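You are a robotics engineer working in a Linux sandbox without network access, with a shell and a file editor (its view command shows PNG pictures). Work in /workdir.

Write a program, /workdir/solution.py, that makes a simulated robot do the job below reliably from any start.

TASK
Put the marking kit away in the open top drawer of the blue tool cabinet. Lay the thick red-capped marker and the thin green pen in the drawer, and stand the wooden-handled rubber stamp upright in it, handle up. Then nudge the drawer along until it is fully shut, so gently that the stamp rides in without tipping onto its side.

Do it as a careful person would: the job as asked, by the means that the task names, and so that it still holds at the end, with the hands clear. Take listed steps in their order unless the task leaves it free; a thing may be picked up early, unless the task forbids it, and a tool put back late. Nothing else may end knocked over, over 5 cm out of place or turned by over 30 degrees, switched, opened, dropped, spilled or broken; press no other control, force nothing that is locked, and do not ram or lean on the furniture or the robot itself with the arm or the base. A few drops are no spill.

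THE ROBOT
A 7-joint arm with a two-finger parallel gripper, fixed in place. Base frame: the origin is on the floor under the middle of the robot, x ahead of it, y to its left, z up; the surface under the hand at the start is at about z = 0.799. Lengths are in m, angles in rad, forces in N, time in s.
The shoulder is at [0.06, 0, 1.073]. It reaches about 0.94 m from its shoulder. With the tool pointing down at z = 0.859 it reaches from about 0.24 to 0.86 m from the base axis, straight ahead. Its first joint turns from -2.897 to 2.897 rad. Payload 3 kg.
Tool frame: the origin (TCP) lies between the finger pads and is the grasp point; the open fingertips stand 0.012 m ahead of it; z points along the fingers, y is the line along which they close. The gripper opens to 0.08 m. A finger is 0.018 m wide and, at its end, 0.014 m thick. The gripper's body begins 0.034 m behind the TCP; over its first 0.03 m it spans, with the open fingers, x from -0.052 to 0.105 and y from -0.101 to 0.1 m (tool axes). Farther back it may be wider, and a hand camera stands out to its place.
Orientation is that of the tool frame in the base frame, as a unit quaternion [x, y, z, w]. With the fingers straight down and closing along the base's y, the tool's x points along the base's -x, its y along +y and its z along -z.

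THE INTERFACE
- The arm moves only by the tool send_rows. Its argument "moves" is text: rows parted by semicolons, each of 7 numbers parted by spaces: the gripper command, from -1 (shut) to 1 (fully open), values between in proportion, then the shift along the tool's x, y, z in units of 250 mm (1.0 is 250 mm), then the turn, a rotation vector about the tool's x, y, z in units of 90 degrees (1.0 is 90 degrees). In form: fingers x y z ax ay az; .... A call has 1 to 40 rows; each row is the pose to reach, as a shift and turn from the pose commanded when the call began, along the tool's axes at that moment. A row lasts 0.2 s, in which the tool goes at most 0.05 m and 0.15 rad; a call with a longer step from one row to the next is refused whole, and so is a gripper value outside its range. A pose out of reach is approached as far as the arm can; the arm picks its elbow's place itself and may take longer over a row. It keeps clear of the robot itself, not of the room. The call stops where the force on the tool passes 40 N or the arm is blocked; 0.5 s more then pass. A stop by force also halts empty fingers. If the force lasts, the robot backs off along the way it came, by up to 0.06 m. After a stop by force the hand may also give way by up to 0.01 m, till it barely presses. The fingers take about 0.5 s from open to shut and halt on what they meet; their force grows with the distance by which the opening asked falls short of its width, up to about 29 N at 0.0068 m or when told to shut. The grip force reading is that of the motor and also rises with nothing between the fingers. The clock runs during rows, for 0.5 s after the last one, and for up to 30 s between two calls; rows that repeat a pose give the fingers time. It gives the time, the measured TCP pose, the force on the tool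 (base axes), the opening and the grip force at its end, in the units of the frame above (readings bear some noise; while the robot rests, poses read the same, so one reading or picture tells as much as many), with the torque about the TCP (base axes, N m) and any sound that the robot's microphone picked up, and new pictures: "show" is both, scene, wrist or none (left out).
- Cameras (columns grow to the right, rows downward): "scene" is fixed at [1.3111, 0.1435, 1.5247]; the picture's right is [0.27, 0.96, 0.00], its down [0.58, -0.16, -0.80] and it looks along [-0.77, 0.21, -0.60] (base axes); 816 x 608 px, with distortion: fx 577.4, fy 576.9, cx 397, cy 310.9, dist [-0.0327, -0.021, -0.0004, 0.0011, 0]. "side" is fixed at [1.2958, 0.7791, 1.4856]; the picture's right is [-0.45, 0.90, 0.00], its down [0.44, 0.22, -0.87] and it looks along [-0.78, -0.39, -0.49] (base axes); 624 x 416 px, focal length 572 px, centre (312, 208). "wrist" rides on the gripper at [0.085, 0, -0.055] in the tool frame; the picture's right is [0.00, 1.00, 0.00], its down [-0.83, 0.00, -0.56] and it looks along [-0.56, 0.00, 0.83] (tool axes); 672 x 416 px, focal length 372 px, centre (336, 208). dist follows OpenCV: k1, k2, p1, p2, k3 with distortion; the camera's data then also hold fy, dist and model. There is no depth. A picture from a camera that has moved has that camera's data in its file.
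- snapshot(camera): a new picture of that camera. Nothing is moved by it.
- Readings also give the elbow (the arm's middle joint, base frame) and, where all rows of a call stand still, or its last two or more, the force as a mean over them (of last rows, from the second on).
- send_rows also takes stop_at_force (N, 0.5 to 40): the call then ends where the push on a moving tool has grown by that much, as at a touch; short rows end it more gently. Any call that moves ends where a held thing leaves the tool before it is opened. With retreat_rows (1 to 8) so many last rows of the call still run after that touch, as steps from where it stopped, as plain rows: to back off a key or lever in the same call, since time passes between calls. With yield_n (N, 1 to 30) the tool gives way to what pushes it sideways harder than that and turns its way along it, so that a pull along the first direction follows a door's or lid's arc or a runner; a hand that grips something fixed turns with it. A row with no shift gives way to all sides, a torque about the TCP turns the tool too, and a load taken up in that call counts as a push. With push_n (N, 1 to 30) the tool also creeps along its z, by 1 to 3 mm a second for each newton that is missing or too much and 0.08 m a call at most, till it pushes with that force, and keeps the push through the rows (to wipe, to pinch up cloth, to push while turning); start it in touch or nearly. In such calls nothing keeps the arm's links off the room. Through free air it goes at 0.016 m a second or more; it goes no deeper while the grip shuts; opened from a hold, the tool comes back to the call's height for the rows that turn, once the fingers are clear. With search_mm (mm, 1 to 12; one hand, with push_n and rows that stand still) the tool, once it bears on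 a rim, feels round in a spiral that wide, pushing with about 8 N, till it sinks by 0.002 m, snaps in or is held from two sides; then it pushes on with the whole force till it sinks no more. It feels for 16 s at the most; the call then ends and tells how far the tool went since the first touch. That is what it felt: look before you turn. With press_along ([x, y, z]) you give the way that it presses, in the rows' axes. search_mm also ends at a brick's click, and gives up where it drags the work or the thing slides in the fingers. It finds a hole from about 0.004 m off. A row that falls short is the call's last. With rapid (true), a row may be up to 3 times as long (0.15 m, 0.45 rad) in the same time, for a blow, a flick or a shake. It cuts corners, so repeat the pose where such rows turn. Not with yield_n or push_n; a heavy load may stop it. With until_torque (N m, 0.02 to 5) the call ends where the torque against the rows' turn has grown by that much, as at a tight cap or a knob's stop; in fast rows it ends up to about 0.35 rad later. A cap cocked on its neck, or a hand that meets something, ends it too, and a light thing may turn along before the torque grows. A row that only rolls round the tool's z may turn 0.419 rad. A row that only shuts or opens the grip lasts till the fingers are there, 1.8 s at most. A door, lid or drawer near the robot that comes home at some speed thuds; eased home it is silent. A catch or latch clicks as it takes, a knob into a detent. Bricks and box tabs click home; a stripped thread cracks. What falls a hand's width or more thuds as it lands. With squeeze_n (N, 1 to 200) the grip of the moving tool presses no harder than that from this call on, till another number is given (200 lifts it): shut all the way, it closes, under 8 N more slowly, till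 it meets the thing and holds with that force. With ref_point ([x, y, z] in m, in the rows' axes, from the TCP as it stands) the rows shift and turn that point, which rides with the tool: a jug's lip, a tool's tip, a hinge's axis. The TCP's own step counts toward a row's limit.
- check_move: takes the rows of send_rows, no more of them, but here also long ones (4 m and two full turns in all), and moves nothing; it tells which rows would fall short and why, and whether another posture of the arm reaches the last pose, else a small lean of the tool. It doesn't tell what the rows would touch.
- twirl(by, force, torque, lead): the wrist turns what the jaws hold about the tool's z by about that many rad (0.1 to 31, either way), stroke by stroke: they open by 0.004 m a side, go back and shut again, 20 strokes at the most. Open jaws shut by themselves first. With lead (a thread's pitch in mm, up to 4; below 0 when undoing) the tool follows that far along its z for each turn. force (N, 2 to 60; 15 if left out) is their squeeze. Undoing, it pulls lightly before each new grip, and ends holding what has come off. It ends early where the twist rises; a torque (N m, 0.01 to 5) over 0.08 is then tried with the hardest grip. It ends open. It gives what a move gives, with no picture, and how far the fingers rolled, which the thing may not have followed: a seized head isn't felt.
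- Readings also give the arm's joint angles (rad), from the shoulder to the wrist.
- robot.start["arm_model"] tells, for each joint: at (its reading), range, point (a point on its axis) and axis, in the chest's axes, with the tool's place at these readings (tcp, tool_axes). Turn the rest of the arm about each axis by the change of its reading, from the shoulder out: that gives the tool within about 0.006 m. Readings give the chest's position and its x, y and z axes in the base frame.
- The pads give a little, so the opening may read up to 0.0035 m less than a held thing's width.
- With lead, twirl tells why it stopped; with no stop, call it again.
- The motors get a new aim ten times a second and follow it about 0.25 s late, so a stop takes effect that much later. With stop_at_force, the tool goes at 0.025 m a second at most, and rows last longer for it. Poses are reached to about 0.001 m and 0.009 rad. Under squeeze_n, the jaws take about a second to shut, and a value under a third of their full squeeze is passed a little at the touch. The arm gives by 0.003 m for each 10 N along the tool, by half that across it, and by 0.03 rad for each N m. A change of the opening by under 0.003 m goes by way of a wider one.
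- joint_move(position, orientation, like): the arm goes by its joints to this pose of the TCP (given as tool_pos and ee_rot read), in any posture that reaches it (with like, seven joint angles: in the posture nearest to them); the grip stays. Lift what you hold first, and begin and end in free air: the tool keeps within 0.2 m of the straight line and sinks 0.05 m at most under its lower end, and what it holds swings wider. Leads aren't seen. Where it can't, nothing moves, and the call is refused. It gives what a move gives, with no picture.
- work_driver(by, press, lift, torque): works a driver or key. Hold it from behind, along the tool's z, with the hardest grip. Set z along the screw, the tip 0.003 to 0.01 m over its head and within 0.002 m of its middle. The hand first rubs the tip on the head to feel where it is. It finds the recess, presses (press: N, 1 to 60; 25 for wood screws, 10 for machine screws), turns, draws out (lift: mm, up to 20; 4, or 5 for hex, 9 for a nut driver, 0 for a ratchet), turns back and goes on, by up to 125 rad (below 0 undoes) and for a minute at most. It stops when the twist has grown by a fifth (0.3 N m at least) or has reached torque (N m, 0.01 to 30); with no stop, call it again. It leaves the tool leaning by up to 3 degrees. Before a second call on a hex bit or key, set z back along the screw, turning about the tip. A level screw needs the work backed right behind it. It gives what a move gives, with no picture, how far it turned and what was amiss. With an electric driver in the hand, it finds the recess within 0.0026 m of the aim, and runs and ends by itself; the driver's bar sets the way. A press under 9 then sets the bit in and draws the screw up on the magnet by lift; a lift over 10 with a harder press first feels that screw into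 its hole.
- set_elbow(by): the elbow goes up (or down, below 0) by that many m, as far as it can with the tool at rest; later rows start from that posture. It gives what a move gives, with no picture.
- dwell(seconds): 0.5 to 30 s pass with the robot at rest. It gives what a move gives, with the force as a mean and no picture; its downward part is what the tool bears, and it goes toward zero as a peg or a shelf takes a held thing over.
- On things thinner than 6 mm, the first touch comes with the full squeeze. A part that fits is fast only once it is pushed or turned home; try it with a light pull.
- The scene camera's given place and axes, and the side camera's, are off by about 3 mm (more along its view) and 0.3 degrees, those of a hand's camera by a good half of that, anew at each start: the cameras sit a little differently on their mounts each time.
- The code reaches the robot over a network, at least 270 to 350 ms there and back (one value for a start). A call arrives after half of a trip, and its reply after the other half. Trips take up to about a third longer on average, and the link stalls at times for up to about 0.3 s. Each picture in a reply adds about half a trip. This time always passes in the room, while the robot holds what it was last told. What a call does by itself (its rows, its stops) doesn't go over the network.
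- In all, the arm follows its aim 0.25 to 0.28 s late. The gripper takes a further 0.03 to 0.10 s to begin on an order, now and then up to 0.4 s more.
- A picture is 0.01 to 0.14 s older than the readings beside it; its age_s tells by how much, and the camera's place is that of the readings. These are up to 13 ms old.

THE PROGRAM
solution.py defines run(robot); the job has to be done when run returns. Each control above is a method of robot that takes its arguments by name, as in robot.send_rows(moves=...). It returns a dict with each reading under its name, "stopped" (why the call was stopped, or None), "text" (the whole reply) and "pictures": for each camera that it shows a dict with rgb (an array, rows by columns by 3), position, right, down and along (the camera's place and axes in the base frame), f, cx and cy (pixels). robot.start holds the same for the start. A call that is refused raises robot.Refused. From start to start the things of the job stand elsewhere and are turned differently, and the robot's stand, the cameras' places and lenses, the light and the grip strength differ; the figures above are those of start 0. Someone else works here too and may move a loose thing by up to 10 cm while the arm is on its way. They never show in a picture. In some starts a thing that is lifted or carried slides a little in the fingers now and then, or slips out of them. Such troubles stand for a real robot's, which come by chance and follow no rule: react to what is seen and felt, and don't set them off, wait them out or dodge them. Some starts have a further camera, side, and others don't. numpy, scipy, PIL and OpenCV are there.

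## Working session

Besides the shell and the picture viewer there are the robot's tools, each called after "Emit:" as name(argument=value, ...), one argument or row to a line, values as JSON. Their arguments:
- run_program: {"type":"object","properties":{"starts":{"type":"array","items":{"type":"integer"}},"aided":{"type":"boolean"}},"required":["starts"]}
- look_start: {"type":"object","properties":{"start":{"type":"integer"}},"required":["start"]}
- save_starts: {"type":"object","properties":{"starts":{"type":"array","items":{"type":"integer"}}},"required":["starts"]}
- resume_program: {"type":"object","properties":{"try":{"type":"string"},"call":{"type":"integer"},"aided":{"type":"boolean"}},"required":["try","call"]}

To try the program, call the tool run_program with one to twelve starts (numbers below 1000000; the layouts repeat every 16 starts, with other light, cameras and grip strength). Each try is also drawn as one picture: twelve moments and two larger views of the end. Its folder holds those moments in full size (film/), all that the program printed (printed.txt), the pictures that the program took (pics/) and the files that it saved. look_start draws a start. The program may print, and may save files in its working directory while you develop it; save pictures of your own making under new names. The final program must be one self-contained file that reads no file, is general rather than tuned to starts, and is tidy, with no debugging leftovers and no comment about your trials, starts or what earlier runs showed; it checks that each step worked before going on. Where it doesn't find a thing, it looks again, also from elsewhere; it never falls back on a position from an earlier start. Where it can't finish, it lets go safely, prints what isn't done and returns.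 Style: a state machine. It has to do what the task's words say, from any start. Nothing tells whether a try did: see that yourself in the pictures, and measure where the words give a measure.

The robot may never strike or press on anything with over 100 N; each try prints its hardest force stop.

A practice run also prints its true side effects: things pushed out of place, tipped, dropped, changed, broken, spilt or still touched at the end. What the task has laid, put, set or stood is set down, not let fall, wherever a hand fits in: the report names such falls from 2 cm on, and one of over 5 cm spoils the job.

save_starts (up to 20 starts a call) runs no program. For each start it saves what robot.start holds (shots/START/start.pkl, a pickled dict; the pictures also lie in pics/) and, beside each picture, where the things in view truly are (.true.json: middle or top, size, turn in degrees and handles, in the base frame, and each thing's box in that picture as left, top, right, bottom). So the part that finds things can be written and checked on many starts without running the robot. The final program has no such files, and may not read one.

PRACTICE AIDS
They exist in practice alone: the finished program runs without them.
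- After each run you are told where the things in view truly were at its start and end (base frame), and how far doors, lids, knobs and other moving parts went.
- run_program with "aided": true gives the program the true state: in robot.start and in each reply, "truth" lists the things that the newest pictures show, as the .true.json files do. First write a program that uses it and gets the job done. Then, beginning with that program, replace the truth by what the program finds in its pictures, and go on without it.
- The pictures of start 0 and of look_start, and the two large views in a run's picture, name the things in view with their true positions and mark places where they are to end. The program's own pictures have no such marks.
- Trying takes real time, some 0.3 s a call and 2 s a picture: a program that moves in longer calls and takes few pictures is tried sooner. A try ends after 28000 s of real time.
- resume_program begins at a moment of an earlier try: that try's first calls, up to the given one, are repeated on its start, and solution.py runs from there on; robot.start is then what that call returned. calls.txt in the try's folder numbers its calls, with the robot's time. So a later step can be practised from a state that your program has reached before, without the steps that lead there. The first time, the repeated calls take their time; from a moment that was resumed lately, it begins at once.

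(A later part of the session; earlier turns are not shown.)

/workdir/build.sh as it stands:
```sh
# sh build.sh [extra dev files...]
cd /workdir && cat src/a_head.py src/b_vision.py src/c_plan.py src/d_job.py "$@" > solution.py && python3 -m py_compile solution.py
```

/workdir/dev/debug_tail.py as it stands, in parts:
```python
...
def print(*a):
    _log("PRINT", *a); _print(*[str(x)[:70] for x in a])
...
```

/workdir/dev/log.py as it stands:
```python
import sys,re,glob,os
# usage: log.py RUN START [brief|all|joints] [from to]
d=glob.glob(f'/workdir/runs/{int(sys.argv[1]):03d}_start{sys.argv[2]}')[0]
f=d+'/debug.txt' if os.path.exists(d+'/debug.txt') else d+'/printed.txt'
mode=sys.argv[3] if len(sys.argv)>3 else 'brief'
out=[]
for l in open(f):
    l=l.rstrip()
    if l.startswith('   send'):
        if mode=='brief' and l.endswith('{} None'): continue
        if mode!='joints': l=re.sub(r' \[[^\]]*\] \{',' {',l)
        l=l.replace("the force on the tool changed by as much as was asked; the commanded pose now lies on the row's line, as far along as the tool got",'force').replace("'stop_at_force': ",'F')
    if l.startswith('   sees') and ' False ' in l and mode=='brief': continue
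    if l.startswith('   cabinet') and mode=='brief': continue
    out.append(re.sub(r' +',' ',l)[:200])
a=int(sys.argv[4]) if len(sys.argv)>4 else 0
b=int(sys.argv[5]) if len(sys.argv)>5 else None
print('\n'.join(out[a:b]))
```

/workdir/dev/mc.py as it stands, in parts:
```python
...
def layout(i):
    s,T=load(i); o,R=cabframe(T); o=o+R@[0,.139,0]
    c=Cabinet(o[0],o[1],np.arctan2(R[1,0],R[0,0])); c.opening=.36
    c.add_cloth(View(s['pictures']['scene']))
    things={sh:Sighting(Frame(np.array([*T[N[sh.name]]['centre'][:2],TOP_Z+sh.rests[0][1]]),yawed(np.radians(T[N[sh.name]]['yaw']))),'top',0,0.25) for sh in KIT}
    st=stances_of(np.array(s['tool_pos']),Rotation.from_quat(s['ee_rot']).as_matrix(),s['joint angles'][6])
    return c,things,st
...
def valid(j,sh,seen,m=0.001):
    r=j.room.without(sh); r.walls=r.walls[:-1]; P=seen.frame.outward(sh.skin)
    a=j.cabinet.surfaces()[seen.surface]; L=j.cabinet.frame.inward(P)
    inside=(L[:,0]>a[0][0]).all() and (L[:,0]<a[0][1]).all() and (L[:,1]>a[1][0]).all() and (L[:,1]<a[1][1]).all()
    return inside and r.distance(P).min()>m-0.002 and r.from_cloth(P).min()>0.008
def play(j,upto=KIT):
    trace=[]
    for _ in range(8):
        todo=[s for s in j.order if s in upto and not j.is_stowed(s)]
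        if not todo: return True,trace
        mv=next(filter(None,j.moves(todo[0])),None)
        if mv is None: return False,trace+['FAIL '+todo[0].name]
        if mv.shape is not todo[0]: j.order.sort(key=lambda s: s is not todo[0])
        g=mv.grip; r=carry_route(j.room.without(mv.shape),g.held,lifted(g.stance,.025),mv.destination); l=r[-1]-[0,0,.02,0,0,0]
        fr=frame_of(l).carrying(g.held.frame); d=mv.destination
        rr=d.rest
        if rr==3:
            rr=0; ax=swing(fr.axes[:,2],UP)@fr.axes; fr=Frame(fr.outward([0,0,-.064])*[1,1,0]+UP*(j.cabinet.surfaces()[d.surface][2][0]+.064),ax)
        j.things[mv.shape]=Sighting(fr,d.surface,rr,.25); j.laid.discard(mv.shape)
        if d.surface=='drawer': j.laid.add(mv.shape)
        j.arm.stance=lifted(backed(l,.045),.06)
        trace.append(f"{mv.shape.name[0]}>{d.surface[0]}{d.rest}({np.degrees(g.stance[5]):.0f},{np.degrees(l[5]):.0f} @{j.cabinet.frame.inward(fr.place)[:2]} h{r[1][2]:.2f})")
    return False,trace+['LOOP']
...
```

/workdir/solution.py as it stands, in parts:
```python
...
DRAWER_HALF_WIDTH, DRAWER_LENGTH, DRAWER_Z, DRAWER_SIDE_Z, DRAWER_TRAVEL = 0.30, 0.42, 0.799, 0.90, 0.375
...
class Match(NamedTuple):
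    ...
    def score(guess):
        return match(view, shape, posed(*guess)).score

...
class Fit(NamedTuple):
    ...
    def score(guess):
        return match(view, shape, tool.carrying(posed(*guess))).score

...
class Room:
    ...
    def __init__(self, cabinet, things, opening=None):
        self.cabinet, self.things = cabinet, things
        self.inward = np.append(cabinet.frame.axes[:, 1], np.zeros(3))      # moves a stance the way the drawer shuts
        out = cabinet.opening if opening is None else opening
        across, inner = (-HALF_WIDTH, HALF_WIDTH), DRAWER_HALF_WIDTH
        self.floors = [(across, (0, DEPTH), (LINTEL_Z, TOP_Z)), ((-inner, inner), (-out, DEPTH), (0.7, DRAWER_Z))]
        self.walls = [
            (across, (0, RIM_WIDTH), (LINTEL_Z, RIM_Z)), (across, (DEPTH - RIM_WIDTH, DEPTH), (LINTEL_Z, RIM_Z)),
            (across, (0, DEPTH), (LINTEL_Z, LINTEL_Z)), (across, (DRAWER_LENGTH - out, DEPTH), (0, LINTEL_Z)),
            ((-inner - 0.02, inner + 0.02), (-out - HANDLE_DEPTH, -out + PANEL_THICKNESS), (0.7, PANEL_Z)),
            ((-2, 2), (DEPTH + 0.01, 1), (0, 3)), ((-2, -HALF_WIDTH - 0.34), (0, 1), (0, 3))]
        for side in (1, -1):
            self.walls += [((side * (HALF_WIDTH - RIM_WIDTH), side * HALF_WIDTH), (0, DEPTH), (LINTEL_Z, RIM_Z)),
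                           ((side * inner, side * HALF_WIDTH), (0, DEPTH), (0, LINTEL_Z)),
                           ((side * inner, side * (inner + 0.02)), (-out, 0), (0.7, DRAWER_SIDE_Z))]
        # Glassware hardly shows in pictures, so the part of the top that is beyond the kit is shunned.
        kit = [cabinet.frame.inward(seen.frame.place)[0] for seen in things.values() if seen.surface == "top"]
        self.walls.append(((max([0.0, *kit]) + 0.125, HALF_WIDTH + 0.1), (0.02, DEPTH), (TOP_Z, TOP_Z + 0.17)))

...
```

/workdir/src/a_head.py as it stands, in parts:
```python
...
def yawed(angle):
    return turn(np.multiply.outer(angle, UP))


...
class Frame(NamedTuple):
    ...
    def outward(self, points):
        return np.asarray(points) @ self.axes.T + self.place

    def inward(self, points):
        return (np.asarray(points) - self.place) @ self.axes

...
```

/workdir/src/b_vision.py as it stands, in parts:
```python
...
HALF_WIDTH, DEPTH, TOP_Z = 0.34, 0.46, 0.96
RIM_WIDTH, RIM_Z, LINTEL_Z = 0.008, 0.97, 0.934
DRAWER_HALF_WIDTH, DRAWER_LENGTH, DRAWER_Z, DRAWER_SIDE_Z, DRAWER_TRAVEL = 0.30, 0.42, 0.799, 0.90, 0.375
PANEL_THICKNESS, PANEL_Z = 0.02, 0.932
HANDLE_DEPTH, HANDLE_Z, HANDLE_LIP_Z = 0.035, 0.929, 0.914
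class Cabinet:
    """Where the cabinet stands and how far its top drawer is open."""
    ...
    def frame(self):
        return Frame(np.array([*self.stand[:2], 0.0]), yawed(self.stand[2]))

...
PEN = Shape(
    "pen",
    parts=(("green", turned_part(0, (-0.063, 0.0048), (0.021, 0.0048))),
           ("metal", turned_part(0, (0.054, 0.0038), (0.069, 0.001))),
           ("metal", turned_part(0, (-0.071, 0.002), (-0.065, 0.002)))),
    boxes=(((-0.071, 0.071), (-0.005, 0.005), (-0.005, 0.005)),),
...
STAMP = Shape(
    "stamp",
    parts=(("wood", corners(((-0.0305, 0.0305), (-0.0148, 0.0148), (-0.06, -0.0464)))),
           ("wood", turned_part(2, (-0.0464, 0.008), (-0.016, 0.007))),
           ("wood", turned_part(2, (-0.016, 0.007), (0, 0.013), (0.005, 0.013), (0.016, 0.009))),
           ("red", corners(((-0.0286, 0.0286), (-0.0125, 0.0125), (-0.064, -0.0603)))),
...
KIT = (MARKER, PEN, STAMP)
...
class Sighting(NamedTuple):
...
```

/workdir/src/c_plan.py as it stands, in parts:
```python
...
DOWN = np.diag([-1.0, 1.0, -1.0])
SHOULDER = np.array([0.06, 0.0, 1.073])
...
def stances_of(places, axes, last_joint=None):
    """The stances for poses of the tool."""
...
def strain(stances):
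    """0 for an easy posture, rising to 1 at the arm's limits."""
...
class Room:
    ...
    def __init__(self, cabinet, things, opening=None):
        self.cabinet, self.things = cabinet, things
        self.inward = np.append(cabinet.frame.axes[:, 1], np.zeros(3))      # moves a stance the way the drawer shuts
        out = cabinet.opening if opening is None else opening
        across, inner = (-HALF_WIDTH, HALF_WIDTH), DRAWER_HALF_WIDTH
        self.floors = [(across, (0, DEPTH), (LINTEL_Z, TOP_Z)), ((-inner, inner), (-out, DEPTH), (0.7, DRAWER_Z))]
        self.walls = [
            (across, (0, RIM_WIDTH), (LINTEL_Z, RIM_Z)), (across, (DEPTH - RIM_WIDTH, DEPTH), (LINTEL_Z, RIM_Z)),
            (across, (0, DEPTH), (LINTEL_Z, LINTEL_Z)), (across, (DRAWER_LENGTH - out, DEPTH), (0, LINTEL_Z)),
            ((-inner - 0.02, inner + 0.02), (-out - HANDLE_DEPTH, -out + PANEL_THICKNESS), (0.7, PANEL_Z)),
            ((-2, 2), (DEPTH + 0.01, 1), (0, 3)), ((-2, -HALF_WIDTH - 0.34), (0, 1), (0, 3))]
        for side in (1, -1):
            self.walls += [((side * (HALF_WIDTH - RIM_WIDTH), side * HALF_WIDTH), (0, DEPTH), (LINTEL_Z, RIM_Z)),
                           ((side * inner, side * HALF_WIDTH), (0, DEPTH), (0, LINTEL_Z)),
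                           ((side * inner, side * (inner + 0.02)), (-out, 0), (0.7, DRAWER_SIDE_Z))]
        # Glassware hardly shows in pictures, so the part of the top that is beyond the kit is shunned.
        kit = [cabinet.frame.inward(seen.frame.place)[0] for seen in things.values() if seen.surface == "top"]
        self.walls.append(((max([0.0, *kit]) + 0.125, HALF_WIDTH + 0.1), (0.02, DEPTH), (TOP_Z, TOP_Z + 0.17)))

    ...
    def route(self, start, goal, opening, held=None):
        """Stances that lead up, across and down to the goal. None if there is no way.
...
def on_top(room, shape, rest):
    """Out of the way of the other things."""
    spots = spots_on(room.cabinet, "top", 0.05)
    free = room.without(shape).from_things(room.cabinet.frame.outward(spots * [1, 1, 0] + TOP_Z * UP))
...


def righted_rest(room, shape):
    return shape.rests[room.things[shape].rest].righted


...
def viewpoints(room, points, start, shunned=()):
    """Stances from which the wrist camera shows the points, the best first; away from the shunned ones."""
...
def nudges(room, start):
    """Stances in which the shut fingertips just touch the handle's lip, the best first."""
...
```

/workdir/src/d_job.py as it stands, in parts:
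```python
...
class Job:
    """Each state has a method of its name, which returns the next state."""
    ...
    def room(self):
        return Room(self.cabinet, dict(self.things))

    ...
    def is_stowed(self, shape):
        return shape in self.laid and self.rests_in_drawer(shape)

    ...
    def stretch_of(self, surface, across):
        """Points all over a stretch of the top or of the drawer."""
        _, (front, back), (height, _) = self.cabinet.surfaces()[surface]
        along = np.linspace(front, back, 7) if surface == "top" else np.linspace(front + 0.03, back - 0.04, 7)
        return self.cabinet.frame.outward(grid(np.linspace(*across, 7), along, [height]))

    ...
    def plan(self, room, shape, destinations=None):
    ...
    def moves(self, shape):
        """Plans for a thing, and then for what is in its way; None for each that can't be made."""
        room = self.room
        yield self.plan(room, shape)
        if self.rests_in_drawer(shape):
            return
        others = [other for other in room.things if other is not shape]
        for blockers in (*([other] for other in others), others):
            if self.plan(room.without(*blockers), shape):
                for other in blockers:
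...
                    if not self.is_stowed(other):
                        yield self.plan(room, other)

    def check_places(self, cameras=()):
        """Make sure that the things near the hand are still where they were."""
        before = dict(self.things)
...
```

```bash
cd /workdir && cat > dev/mc_new.py <<'E'
import sys
src=open('/workdir/dev/mc.py').read().split("if __name__")[0]; exec(src)
c0,_,_=layout(0); cloth=c0.frame.inward(c0.cloth)
def fresh(k):
    rng=np.random.default_rng(k)
    while True:
        b=np.array([rng.choice(np.arange(-.7,-.29,.05)),rng.choice(np.arange(-.74,-.28,.05))])
        if -1.1<b.sum()<-.87: break
    yaw=-np.radians(rng.choice([0,0,45,90])); c=Cabinet(*(-yawed(yaw)[:2,:2]@b),yaw); c.opening=.36; c.cloth=c.frame.outward(cloth)
    ci,_,st=layout(k%16)
    while True:
        p=c.frame.outward([rng.uniform(-.55,0),rng.uniform(-.4,.05),rng.uniform(1.16,1.26)])
        st=stances_of(p,yawed(rng.uniform(-3,3)*0)@DOWN)
        if strain(st[None])[0]<.8: break
    j=Job(types.SimpleNamespace(start={'pictures':{}})); j.cabinet=c; j.things={}; j.arm=types.SimpleNamespace(stance=st)
    for sh in KIT:
        while True:
            f=Frame(c.frame.outward([rng.uniform(-.31,-.07),rng.uniform(.03,.42),TOP_Z+sh.rests[0].height]),yawed(rng.uniform(0,6.283)))
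            seen=Sighting(f,'top',0,.25)
            if np.linalg.norm(f.place[:2]-SHOULDER[:2])<.915 and valid(j,sh,seen,.012): break
        j.things[sh]=seen
    return j,b
good=0; a,n=int(sys.argv[1]),int(sys.argv[2])
for k in range(a,a+n):
    j,b=fresh(k); c=j.cabinet
    info=' '.join(f"{sh.name[0]}{np.round(c.frame.inward(s.frame.place)[:2],2)}@{np.degrees(np.arctan2(*(c.frame.axes.T@s.frame.axes[:,0])[1::-1])):.0f} r{np.linalg.norm(s.frame.place[:2]-SHOULDER[:2]):.2f}" for sh,s in j.things.items())
    v=next(filter(None,(j.room.route(j.arm.stance,g,.08) for g in viewpoints(j.room,j.stretch_of('top',(-.34,0)),j.arm.stance))),None)
    if v: j.arm.stance=v[-1]
    ok,tr=play(j)
    nu=next(filter(None,(j.room.route(j.arm.stance,g-.03*j.room.inward,0.) for g in nudges(j.room,j.arm.stance))),None)
    good+=bool(ok and nu and v)
    if not(ok and nu and v) or len(tr)>3: print(k,np.round(b,2),round(np.degrees(c.stand[2])),info,' '.join(t.split('(')[0] for t in tr),'' if nu else 'NO NUDGE','' if v else 'NO VIEW',flush=True)
print(good,'of',n)
E
(OMP_NUM_THREADS=1 timeout 560 python3 dev/mc_new.py 0 100 > /tmp/a.txt 2>&1 & OMP_NUM_THREADS=1 timeout 560 python3 dev/mc_new.py 100 100 > /tmp/b.txt 2>&1; wait); cut -c1-220 /tmp/a.txt /tmp/b.txt
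```

```text
4 [-0.3  -0.74] 0 m[-0.17  0.13]@-25 r0.88 p[-0.27  0.14]@105 r0.88 s[-0.19  0.05]@-173 r0.80 s>t0 s>t0 s>t0 s>t0 s>t0 s>t0 s>t0 s>t0 LOOP  
39 [-0.6  -0.49] -90 m[-0.26  0.4 ]@-30 r0.90 p[-0.25  0.12]@-97 r0.65 s[-0.12  0.33]@-86 r0.90 FAIL marker  
41 [-0.4  -0.69] 0 m[-0.17  0.17]@-105 r0.87 p[-0.14  0.1 ]@-88 r0.81 s[-0.26  0.12]@-77 r0.81 p>t0 m>d0 p>d0 s>d0  
87 [-0.45 -0.49] 0 m[-0.18  0.23]@-97 r0.75 p[-0.24  0.39]@1 r0.89 s[-0.26  0.32]@115 r0.82 m>d0 s>t0 p>d0 s>d0  
93 [-0.45 -0.49] 0 m[-0.2   0.33]@12 r0.84 p[-0.25  0.41]@-4 r0.91 s[-0.17  0.15]@56 r0.68 m>d0 FAIL pen  
97 of 100
141 [-0.55 -0.39] -90 m[-0.16  0.11]@-179 r0.59 p[-0.22  0.4 ]@167 r0.80 s[-0.27  0.36]@-16 r0.75 m>d0 s>t0 p>d0 s>d0  
156 [-0.3  -0.69] 0 m[-0.1   0.13]@-74 r0.84 p[-0.22  0.19]@55 r0.88 s[-0.21  0.1 ]@156 r0.79 m>d0 s>t0 p>d0 s>d0  
180 [-0.6  -0.49] -45 m[-0.24  0.41]@-6 r0.91 p[-0.21  0.35]@-14 r0.87 s[-0.23  0.1 ]@-153 r0.63 FAIL marker  
188 [-0.35 -0.54] -45 m[-0.15  0.19]@132 r0.70 p[-0.2  0.4]@-25 r0.90 s[-0.19  0.11]@156 r0.62 m>d0 s>t0 s>t0 s>t0 s>t0 s>t0 s>t0 s>t0 LOOP  
98 of 100
```

```bash
cd /workdir && python3 - <<'E'
def sub(f, a, b):
    p=f'/workdir/src/{f}.py'; s=open(p).read()
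    assert s.count(a)==1,(f,a,s.count(a))
    open(p,'w').write(s.replace(a,b))
sub('d_job','''                for other in blockers:
                    yield self.plan(room, other, [on_top(room, other, righted_rest(room, other))])
                    if not self.is_stowed(other):
                        yield self.plan(room, other)
''','''                for other in blockers:
                    # Putting it aside keeps the listed order; if that has not helped, it is put away first.
                    if self.is_stowed(other) or not self.tries[other]:
                        yield self.plan(room, other, [on_top(room, other, righted_rest(room, other))])
                    if not self.is_stowed(other):
                        yield self.plan(room, other)
''')
sub('c_plan','''        self.walls = [
            (across, (0, RIM_WIDTH), (LINTEL_Z, RIM_Z)), (across, (DEPTH - RIM_WIDTH, DEPTH), (LINTEL_Z, RIM_Z)),
            (across, (0, DEPTH), (LINTEL_Z, LINTEL_Z)), (across, (DRAWER_LENGTH - out, DEPTH), (0, LINTEL_Z)),
            ((-inner - 0.02, inner + 0.02), (-out - HANDLE_DEPTH, -out + PANEL_THICKNESS), (0.7, PANEL_Z)),
            ((-2, 2), (DEPTH + 0.01, 1), (0, 3)), ((-2, -HALF_WIDTH - 0.34), (0, 1), (0, 3))]
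        for side in (1, -1):
''','''        self.walls = [
            (across, (0, RIM_WIDTH), (LINTEL_Z, RIM_Z)),                # the front rim
            (across, (DEPTH - RIM_WIDTH, DEPTH), (LINTEL_Z, RIM_Z)),    # the back rim
            (across, (0, DEPTH), (LINTEL_Z, LINTEL_Z)),                 # the underside of the top
            (across, (DRAWER_LENGTH - out, DEPTH), (0, LINTEL_Z)),      # the drawer's back, and next its front
            ((-inner - 0.02, inner + 0.02), (-out - HANDLE_DEPTH, -out + PANEL_THICKNESS), (0.7, PANEL_Z)),
            ((-2, 2), (DEPTH + 0.01, 1), (0, 3)),                       # the room's wall
            ((-2, -HALF_WIDTH - 0.34), (0, 1), (0, 3))]                 # the shelving
        for side in (1, -1):                                            # the sides of rim, cabinet and drawer
''')
p='/workdir/dev/mc.py'; s=open(p).read()
s=s.replace("        g=mv.grip; r=carry_route","        j.tries[mv.shape]+=1; g=mv.grip; r=carry_route")
open(p,'w').write(s)
E
(OMP_NUM_THREADS=1 python3 dev/mc_new.py 4 1; OMP_NUM_THREADS=1 timeout 500 python3 dev/mc_new.py 200 100) > /tmp/a.txt 2>&1 & (OMP_NUM_THREADS=1 python3 dev/mc_new.py 188 1;  OMP_NUM_THREADS=1 timeout 500 python3 dev/mc_new.py 300 100) > /tmp/b.txt 2>&1; wait; cut -c1-220 /tmp/a.txt /tmp/b.txt
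```

```text
4 [-0.3  -0.74] 0 m[-0.17  0.13]@-25 r0.88 p[-0.27  0.14]@105 r0.88 s[-0.19  0.05]@-173 r0.80 s>t0 s>d0 m>d0 p>d0  
1 of 1
259 [-0.65 -0.44] -90 m[-0.17  0.36]@-44 r0.88 p[-0.23  0.29]@175 r0.79 s[-0.18  0.23]@173 r0.77 s>t0 m>d0 p>d0 s>d0  
100 of 100
188 [-0.35 -0.54] -45 m[-0.15  0.19]@132 r0.70 p[-0.2  0.4]@-25 r0.90 s[-0.19  0.11]@156 r0.62 m>d0 s>t0 s>d0 p>d0  
1 of 1
395 [-0.5  -0.54] -45 m[-0.16  0.34]@130 r0.89 p[-0.19  0.29]@126 r0.83 s[-0.24  0.25]@101 r0.78 s>t0 m>d0 p>d0 s>d0  
100 of 100
```

```bash
cd /workdir && cat > dev/tail_aside.py <<'E'


# ---- DEV ONLY: put the stamp and the pen aside first
_moves = Job.moves
def _moves2(self, shape):
    for other in (STAMP, PEN):
        if not self.tries[other] and other in self.things:
            yield self.plan(self.room, other, [on_top(self.room, other, 0)])
    yield from _moves(self, shape)
Job.moves = _moves2
E
sh build.sh dev/debug_tail.py dev/tail_aside.py && echo ok
```

```text
ok
```

Emit:
run_program(
  starts=[5,7,14,15],
  aided=true,
)

```text
start 5: the program ran to its end; ended at 359 s after 151 calls; force stops 0; side effects: none; picture: runs/022_start5/film.png
truly, at the start (base frame, m): marker pen middle [0.784, 0.445, 0.969], turned 36.0 degrees; top tool cabinet drawer inside top [0.636, 0.141, 0.799], turned -45.0 degrees; pen middle [0.69, 0.563, 0.965], turned -117.0 degrees; rubber stamp middle [0.692, 0.386, 0.999], turned -35.0 degrees; top tool cabinet drawer middle [0.565, 0.07, 0.841], slid to 0.36 (shut 0.0, open 0.375)
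truly, at the end (base frame, m): marker pen middle [0.971, 0.265, 0.808], turned 45.0 degrees; top tool cabinet drawer middle [0.82, 0.324, 0.841], slid to -0.0 (shut 0.0, open 0.375); polishing cloth middle [0.92, 0.381, 0.961]; lab beaker middle [1.025, 0.121, 1.007], turned 45.0 degrees; measuring jug middle [1.103, 0.311, 1.032], turned 45.0 degrees; second tool cabinet drawer middle [0.82, 0.324, 0.694], slid to 0.0 (shut 0.0, open 0.375)
truly, parts that move: top tool cabinet drawer slides from 0 (shut) to 375 (open) mm: 360 at the start, -0 to 360 on the way, -0 at the end; second tool cabinet drawer slides from 0 (shut) to 375 (open) mm: 0 at the start, 0 to 0 on the way, 0 at the end
carry: the move was stopped in row 18: the held thing left the tool; t
The kit is put away and the drawer is shut.

start 7: the program ran to its end; ended at 319 s after 130 calls; force stops 0; side effects: none; picture: runs/022_start7/film.png
truly, at the start (base frame, m): marker pen middle [0.778, -0.269, 0.969], turned -76.0 degrees; top tool cabinet drawer inside top [0.349, -0.5, 0.799], turned -90.0 degrees; pen middle [0.584, -0.237, 0.965], turned -2.0 degrees; rubber stamp middle [0.898, -0.222, 0.999], turned -109.0 degrees; top tool cabinet drawer middle [0.249, -0.5, 0.841], slid to 0.36 (shut 0.0, open 0.375); parts bin middle [0.69, 0.33, 1.293], turned -90.0 degrees
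truly, at the end (base frame, m): marker pen middle [0.676, -0.654, 0.808], turned 0.0 degrees; pen middle [0.738, -0.354, 0.804], turned 0.0 degrees; rubber stamp middle [0.673, -0.503, 0.838], turned -148.0 degrees; top tool cabinet drawer middle [0.609, -0.5, 0.841], slid to -0.0 (shut 0.0, open 0.375); polishing cloth middle [0.719, -0.531, 0.961]; lab beaker middle [0.64, -0.73, 1.007], turned 0.0 degrees; measuring jug middle [0.8, -0.71, 1.032], turned 0.0 degrees; second tool cabinet drawer middle [0.609, -0.5, 0.694], slid to 0.0 (shut 0.0, open 0.375)
truly, parts that move: top tool cabinet drawer slides from 0 (shut) to 375 (open) mm: 360 at the start, -0 to 360 on the way, -0 at the end; second tool cabinet drawer slides from 0 (shut) to 375 (open) mm: 0 at the start, 0 to 0 on the way, 0 at the end; third tool cabinet drawer slides from 0 (shut) to 375 (open) mm: 0 at the start, 0 to 0 on the way, 0 at the end
The kit is put away and the drawer is shut.

start 14: the program ran to its end; ended at 322 s after 132 calls; force stops 0; side effects: none; picture: runs/022_start14/film.png
truly, at the start (base frame, m): marker pen middle [0.49, 0.796, 0.969], turned 76.0 degrees; top tool cabinet drawer inside top [0.6, 0.349, 0.799], turned 0.0 degrees; pen middle [0.465, 0.538, 0.965], turned -176.0 degrees; rubber stamp middle [0.412, 0.718, 0.999], turned 13.0 degrees; top tool cabinet drawer middle [0.6, 0.249, 0.841], slid to 0.36 (shut 0.0, open 0.375); parts bin middle [-0.23, 0.69, 1.293], turned 0.0 degrees
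truly, at the end (base frame, m): marker pen middle [0.753, 0.765, 0.808], turned 90.0 degrees; pen middle [0.453, 0.677, 0.804], turned 90.0 degrees; rubber stamp middle [0.603, 0.678, 0.838], turned 89.0 degrees; top tool cabinet drawer middle [0.6, 0.609, 0.841], slid to -0.0 (shut 0.0, open 0.375); polishing cloth middle [0.631, 0.72, 0.961]; lab beaker middle [0.803, 0.61, 1.007], turned 90.0 degrees; measuring jug middle [0.81, 0.8, 1.032], turned 90.0 degrees; second tool cabinet drawer middle [0.6, 0.609, 0.694], slid to 0.0 (shut 0.0, open 0.375)
truly, parts that move: top tool cabinet drawer slides from 0 (shut) to 375 (open) mm: 360 at the start, -0 to 360 on the way, -0 at the end; second tool cabinet drawer slides from 0 (shut) to 375 (open) mm: 0 at the start, 0 to 0 on the way, 0 at the end; third tool cabinet drawer slides from 0 (shut) to 375 (open) mm: 0 at the start, 0 to 0 on the way, 0 at the end
The kit is put away and the drawer is shut.

start 15: the program ran to its end; ended at 356 s after 156 calls; force stops 0; side effects: none; picture: runs/022_start15/film.png
truly, at the start (base frame, m): marker pen middle [0.234, 0.749, 0.969], turned 148.0 degrees; top tool cabinet drawer inside top [0.35, 0.549, 0.799], turned 0.0 degrees; pen middle [0.129, 0.78, 0.965], turned 90.0 degrees; rubber stamp middle [0.12, 0.898, 0.999], turned -126.0 degrees; top tool cabinet drawer middle [0.35, 0.449, 0.841], slid to 0.36 (shut 0.0, open 0.375)
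truly, at the end (base frame, m): marker pen middle [0.503, 0.875, 0.808], turned 90.0 degrees; pen middle [0.171, 0.849, 0.804], turned -105.0 degrees; rubber stamp middle [0.352, 0.877, 0.838], turned 164.0 degrees; top tool cabinet drawer middle [0.35, 0.809, 0.841], slid to -0.0 (shut 0.0, open 0.375); polishing cloth middle [0.38, 0.92, 0.961]; lab beaker middle [0.619, 0.81, 1.007], turned 90.0 degrees; measuring jug middle [0.56, 1.0, 1.032], turned 90.0 degrees; second tool cabinet drawer middle [0.35, 0.809, 0.694], slid to 0.0 (shut 0.0, open 0.375)
truly, parts that move: top tool cabinet drawer slides from 0 (shut) to 375 (open) mm: 360 at the start, -0 to 360 on the way, -0 at the end; second tool cabinet drawer slides from 0 (shut) to 375 (open) mm: 0 at the start, 0 to 0 on the way, 0 at the end; third tool cabinet drawer slides from 0 (shut) to 375 (open) mm: 0 at the start, 0 to 0 on the way, 0 at the end
grip: the pen is not where it was
The kit is put away and the drawer is shut.
```

View /workdir/runs/022_start5/film.png

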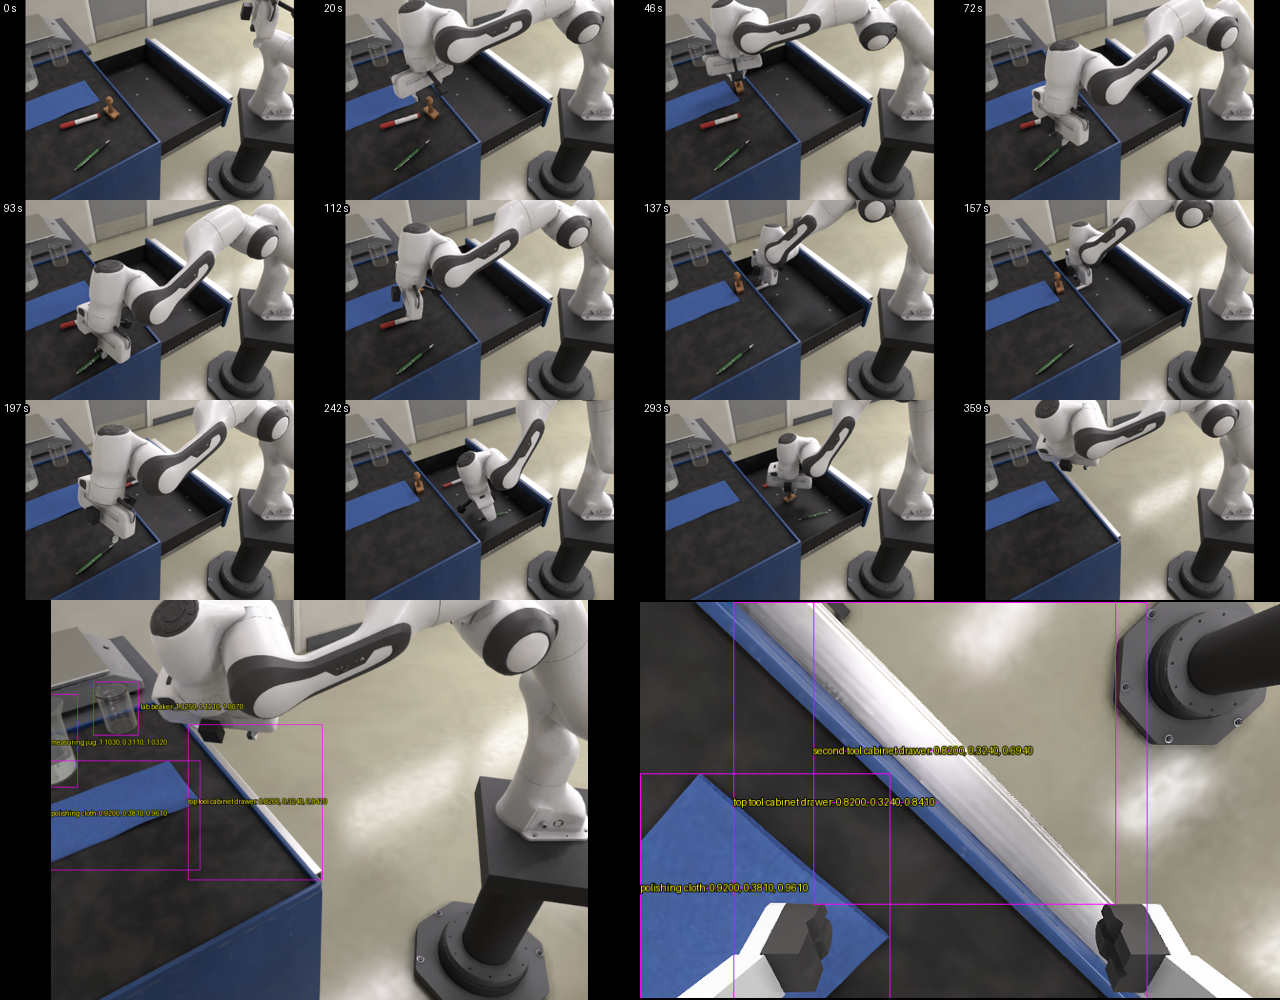

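```bash
cd /workdir && python3 dev/log.py 22 5 brief | tail -14 | cut -c1-170; ls runs/022_start5/film; ls runs/022_start5/pics | tail -8
```

```text
 sees pen True drawer 0 [0.4892 0.2109 0.804 ] 30 0.31 [0.84 1. ] err 4mm tilt 0
 sees stamp True drawer 0 [0.6115 0.1191 0.863 ] 45 0.21 [0.98 1. ] err 3mm tilt 0
CHOOSE #136
INSPECT #136
 sees marker True drawer 0 [0.7153 0.0129 0.808 ] 45 0.52 [0.96 1. ] err 2mm tilt 18
 sees pen True drawer 0 [0.49 0.2093 0.804 ] 29 0.52 [0.96 1. ] err 2mm tilt 0
 sees stamp True drawer 0 [0.6122 0.1184 0.863 ] 46 0.47 [1. 1.] err 2mm tilt 0
NUDGE #139
 send #143 325.1 29 [0.4884, -0.0736, 0.9231] [-1.6, -4.1, 0.1] 0.0001 31.7 {F10} None
 send #144 338.8 40 [0.7157, 0.1523, 0.9228] [-4.3, -2.4, -1.9] 0.0001 32.2 {F10} None
 send #145 345.2 34 [0.7362, 0.1716, 0.9235] [-0.2, -0.7, 1.0] 0.0001 31.9 {F10} stopped in row 27: force heard: click
CONFIRM #147
 confirm felt 0.0 seen 0.0009999999999996123
PRINT The kit is put away and the drawer is shut.
00_0s.png
01_20s.png
02_46s.png
03_72s.png
04_93s.png
05_112s.png
06_137s.png
07_157s.png
08_197s.png
09_242s.png
10_293s.png
11_359s.png
156_wrist.json
156_wrist.png
163_wrist.json
163_wrist.png
167_wrist.json
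167_wrist.png
181_wrist.json
181_wrist.png
```

```bash
cd /workdir && rm -rf src_v7 && cp -r src src_v7 && sh build.sh && wc -l solution.py && awk 'length > 120 {print FNR": "length}' solution.py; grep -n -i -E "open\(|DEV|debug|truth|pickle|json|import |trial|start [0-9]" solution.py; grep -n "#" solution.py | cut -c1-150; sed -n '/^def in_drawer/,/^class Grip/p' solution.py; tail -30 solution.py
```

```text
1634 solution.py
8:import collections
9:import copy
10:import enum
11:import functools
12:import itertools
13:from dataclasses import dataclass
14:from typing import NamedTuple
16:import cv2
17:import numpy as np
18:from scipy.spatial import KDTree
19:from scipy.spatial.transform import Rotation
115:                trial = best + sign * move / 2 ** level
116:                value = score(trial)
118:                    best, top = trial, value
24:# --------------------------------------------------------------------------- geometry
124:# --------------------------------------------------------------------------- pictures
213:# --------------------------------------------------------------------------- the cabinet
214:# Its frame: the origin is on the floor under the middle of its front, x to the right, y to the back.
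358:# --------------------------------------------------------------------------- the things
369:    along: tuple        # the fingers close across this direction
371:    aligns: bool = True     # whether the closing fingers turn a thing that lies askew into line with them
377:    height: float       # of the origin
378:    holds: tuple        # where the thing can then be gripped; a fallen one is stood up by the first
379:    righted: int = 0    # the rest in which it is let go when it is put away from this one
389:    parts: tuple        # (colour, vertices of a convex part); the first has the colour that is searched for
390:    boxes: tuple        # what has to be kept clear of
391:    anchor: tuple       # the middle of what has the first colour
392:    rests: tuple        # the first is the wanted one
437:           Rest(turn(np.radians([0, 28, 0])), 0.07, ())),       # on an end of its sole, from where it rocks upright
440:NEAR = 0.7      # a sighting from farther away is only a hint
447:    distance: float     # of the camera that saw it
456:    score: float        # grows with every pixel that has the expected colour
457:    quality: float      # the share of the visible pixels that have it
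458:    visible: float      # the share of the thing that is in view
529:        # A part of the upright stamp can look like a fallen one, so that takes a whole and good view.
595:# --------------------------------------------------------------------------- the arm's shape and reach
596:# A stance is a pose of the tool as six numbers: x, y, z, its heading about the vertical,
597:# and its roll and pitch away from pointing down. Headings are not wrapped, so that going
598:# evenly from one stance to another turns the last joint the way round that it can go.
734:# --------------------------------------------------------------------------- planning
736:AMPLE = 0.02        # more room than this is no better
737:HOVER = 0.09        # how far before a grip the hand stops to look
738:TIP_GAP = 0.001     # left between fingertips and a surface
739:KNOB_DEPTH = 0.003  # how far past the middle of the stamp's knob the TCP goes
744:    frame: Frame        # in the tool frame
745:    width: float        # between the fingers
761:        self.inward = np.append(cabinet.frame.axes[:, 1], np.zeros(3))      # moves a stance the way the drawer shuts
766:            (across, (0, RIM_WIDTH), (LINTEL_Z, RIM_Z)),                # the front rim
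767:            (across, (DEPTH - RIM_WIDTH, DEPTH), (LINTEL_Z, RIM_Z)),    # the back rim
768:            (across, (0, DEPTH), (LINTEL_Z, LINTEL_Z)),                 # the underside of the top
769:            (across, (DRAWER_LENGTH - out, DEPTH), (0, LINTEL_Z)),      # the drawer's back, and next its front
771:            ((-2, 2), (DEPTH + 0.01, 1), (0, 3)),                       # the room's wall
772:            ((-2, -HALF_WIDTH - 0.34), (0, 1), (0, 3))]                 # the shelving
773:        for side in (1, -1):                                            # the sides of rim, cabinet and drawer
777:        # Glassware hardly shows in pictures, so the part of the top that is beyond the kit is shunned.
891:    spots: np.ndarray   # x, y and the turn away from the drawer's travel, in the cabinet's frame
941:    on_surface: bool    # whether the fingertips go right down, as for a thin thing
1109:# --------------------------------------------------------------------------- moving the arm
1119:    CEILING = 1.2       # the hand need not be lifted any higher
1213:# --------------------------------------------------------------------------- the job
1216:    LOCATE = enum.auto()      # find the cabinet and its open drawer
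1217:    SURVEY = enum.auto()      # look over the top from close by
1218:    CHOOSE = enum.auto()      # decide what to move next, and by which grip
1219:    SEARCH = enum.auto()      # look for a thing whose place isn't known well
1220:    APPROACH = enum.auto()    # hover before the thing and look again
1224:    INSPECT = enum.auto()     # see that all three are in the drawer as asked
1226:    CONFIRM = enum.auto()     # see that the drawer is shut
1243:    RUN_UP = 0.03           # how far before the handle the nudge begins
1244:    SAFE_TILT = 0.22        # from which the stamp rights itself when let go
1245:    SHUT_WITHIN = 0.007     # a gap that can't be told from none
1252:        self.views = []             # of the whole room, while the cabinet isn't found
1254:        self.things = {}            # the newest sighting of each thing that is not in the hand
1255:        self.from_afar = {}         # the newest sighting of each thing by each fixed camera
1256:        self.order = list(KIT)      # a thing for which room is being made comes first
1257:        self.laid = set()           # what the hand has set down in the drawer
1259:        self.looks = {shape: [] for shape in KIT}       # stances from which a thing was looked for in vain
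1260:        self.unreached = []         # goals on the way to which the empty hand was stopped
1285:    # ----- what is known
1336:    # ----- steps that several states use
1390:                    # Putting it aside keeps the listed order; if that has not helped, it is put away first.
1434:    # ----- the states
def in_drawer(room, shape, rest):
    """The stamp goes in the middle, the rods beside it. Lengthwise to the travel, none rolls or tips easily."""
    spots = spots_on(room.cabinet, "drawer", 0.08)
    x, y, skew = spots.T
    aside = 4 * np.abs(x) if shape.stands else 8 * np.maximum(0.15 - np.abs(x), 0)
    middle = (PANEL_THICKNESS - room.cabinet.opening) / 2
    return Destination("drawer", rest, spots, aside + 2 * np.abs(y - middle) + 0.6 * np.abs(np.sin(skew)))


def on_top(room, shape, rest):
    """Out of the way of the other things."""
    spots = spots_on(room.cabinet, "top", 0.05)
    free = room.without(shape).from_things(room.cabinet.frame.outward(spots * [1, 1, 0] + TOP_Z * UP))
    return Destination("top", rest, spots, 30 * np.maximum(0.16 - free, 0) + 3 * np.abs(spots[:, 1] - DEPTH / 3))


def righted_rest(room, shape):
    return shape.rests[room.things[shape].rest].righted


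def for_standing_up(room, shape, start):
    """Places in the drawer from which the fallen stamp, lying as it does, could be stood up."""
    cabinet, rest = room.cabinet, room.things[shape].rest
    tipped, height, _, righted = shape.rests[rest]
    places = grid([0, -0.08, 0.08], [(PANEL_THICKNESS - cabinet.opening) / 2], np.radians([0, 180, 45, 135, 225, 315]))

    def is_handy(spot):
        frame = Frame(np.array([*spot[:2], DRAWER_Z + height]), yawed(np.pi / 2 + spot[2]) @ tipped)
        then = room.including(shape, Sighting(cabinet.frame.carrying(frame), "drawer", rest, 1.5))
        return any(plan_grip(then, shape, start, where(then, shape, righted)) for where in (in_drawer, on_top))

    spots = np.reshape(list(itertools.islice(filter(is_handy, places), 4)), (-1, 3))
    return Destination("drawer", rest, spots, 0.3 * np.arange(len(spots)))


class Grip(NamedTuple):
            return State.END
        cabinet.opening = max(cabinet.opening, opening or 0.0)
        return State.NUDGE

    def do_recover(self):
        arm = self.arm
        if self.cabinet is None:
            return State.LOCATE
        if self.is_holding():
            arm.rise(0.03, 0.06)
            return State.CARRY if self.may_try("resumed carries", 10) else State.GIVE_UP
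        self.held = None
        arm.fingers(max(arm.opening, 0.04), 0.01)
        arm.withdraw()
        if self.closing:
            return State.CONFIRM
        self.look(self.fixed_cameras)
        return State.CHOOSE

    def do_give_up(self):
        if self.is_holding():
            surface = "top" if self.cabinet.frame.inward(self.arm.tool.place)[1] > 0 else "drawer"
            self.set_down(surface, self.move.seen.rest)
        else:
            self.arm.withdraw()
        return State.END


def run(robot):
    Job(robot).run()
```

```bash
cd /workdir && python3 - <<'E'
def sub(f, a, b):
    p=f'/workdir/src/{f}.py'; s=open(p).read()
    assert s.count(a)==1,(f,a,s.count(a))
    open(p,'w').write(s.replace(a,b))
sub('a_head','''                trial = best + sign * move / 2 ** level
                value = score(trial)
                if value > top:
                    best, top = trial, value
''','''                guess = best + sign * move / 2 ** level
                value = score(guess)
                if value > top:
                    best, top = guess, value
''')
sub('c_plan','''      # the drawer's back, and next its front
            ((-inner - 0.02, inner + 0.02), (-out - HANDLE_DEPTH, -out + PANEL_THICKNESS), (0.7, PANEL_Z)),
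''','''      # the drawer's back
            ((-inner - 0.02, inner + 0.02), panel, (0.7, PANEL_Z)),     # the drawer's front with its handle
''')
sub('c_plan','''        across, inner = (-HALF_WIDTH, HALF_WIDTH), DRAWER_HALF_WIDTH
''','''        across, inner = (-HALF_WIDTH, HALF_WIDTH), DRAWER_HALF_WIDTH
        panel = (-out - HANDLE_DEPTH, -out + PANEL_THICKNESS)
''')
E
sh build.sh && OMP_NUM_THREADS=1 python3 dev/mc.py plain 0 3 && md5sum solution.py && cp solution.py final_candidate.txt && rm -rf src_v7 && cp -r src src_v7 && sed -n '/^class Room/,/def without/p' solution.py
```

```text
plain 3 of 3
34b1392367ef8feeae07aae4ee39c579  solution.py
class Room:
    """What the arm has to keep clear of."""

    def __init__(self, cabinet, things, opening=None):
        self.cabinet, self.things = cabinet, things
        self.inward = np.append(cabinet.frame.axes[:, 1], np.zeros(3))      # moves a stance the way the drawer shuts
        out = cabinet.opening if opening is None else opening
        across, inner = (-HALF_WIDTH, HALF_WIDTH), DRAWER_HALF_WIDTH
        panel = (-out - HANDLE_DEPTH, -out + PANEL_THICKNESS)
        self.floors = [(across, (0, DEPTH), (LINTEL_Z, TOP_Z)), ((-inner, inner), (-out, DEPTH), (0.7, DRAWER_Z))]
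        self.walls = [
            (across, (0, RIM_WIDTH), (LINTEL_Z, RIM_Z)),                # the front rim
            (across, (DEPTH - RIM_WIDTH, DEPTH), (LINTEL_Z, RIM_Z)),    # the back rim
            (across, (0, DEPTH), (LINTEL_Z, LINTEL_Z)),                 # the underside of the top
            (across, (DRAWER_LENGTH - out, DEPTH), (0, LINTEL_Z)),      # the drawer's back
            ((-inner - 0.02, inner + 0.02), panel, (0.7, PANEL_Z)),     # the drawer's front with its handle
            ((-2, 2), (DEPTH + 0.01, 1), (0, 3)),                       # the room's wall
            ((-2, -HALF_WIDTH - 0.34), (0, 1), (0, 3))]                 # the shelving
        for side in (1, -1):                                            # the sides of rim, cabinet and drawer
            self.walls += [((side * (HALF_WIDTH - RIM_WIDTH), side * HALF_WIDTH), (0, DEPTH), (LINTEL_Z, RIM_Z)),
                           ((side * inner, side * HALF_WIDTH), (0, DEPTH), (0, LINTEL_Z)),
                           ((side * inner, side * (inner + 0.02)), (-out, 0), (0.7, DRAWER_SIDE_Z))]
        # Glassware hardly shows in pictures, so the part of the top that is beyond the kit is shunned.
        kit = [cabinet.frame.inward(seen.frame.place)[0] for seen in things.values() if seen.surface == "top"]
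        self.walls.append(((max([0.0, *kit]) + 0.125, HALF_WIDTH + 0.1), (0.02, DEPTH), (TOP_Z, TOP_Z + 0.17)))

    def without(self, *shapes):
```

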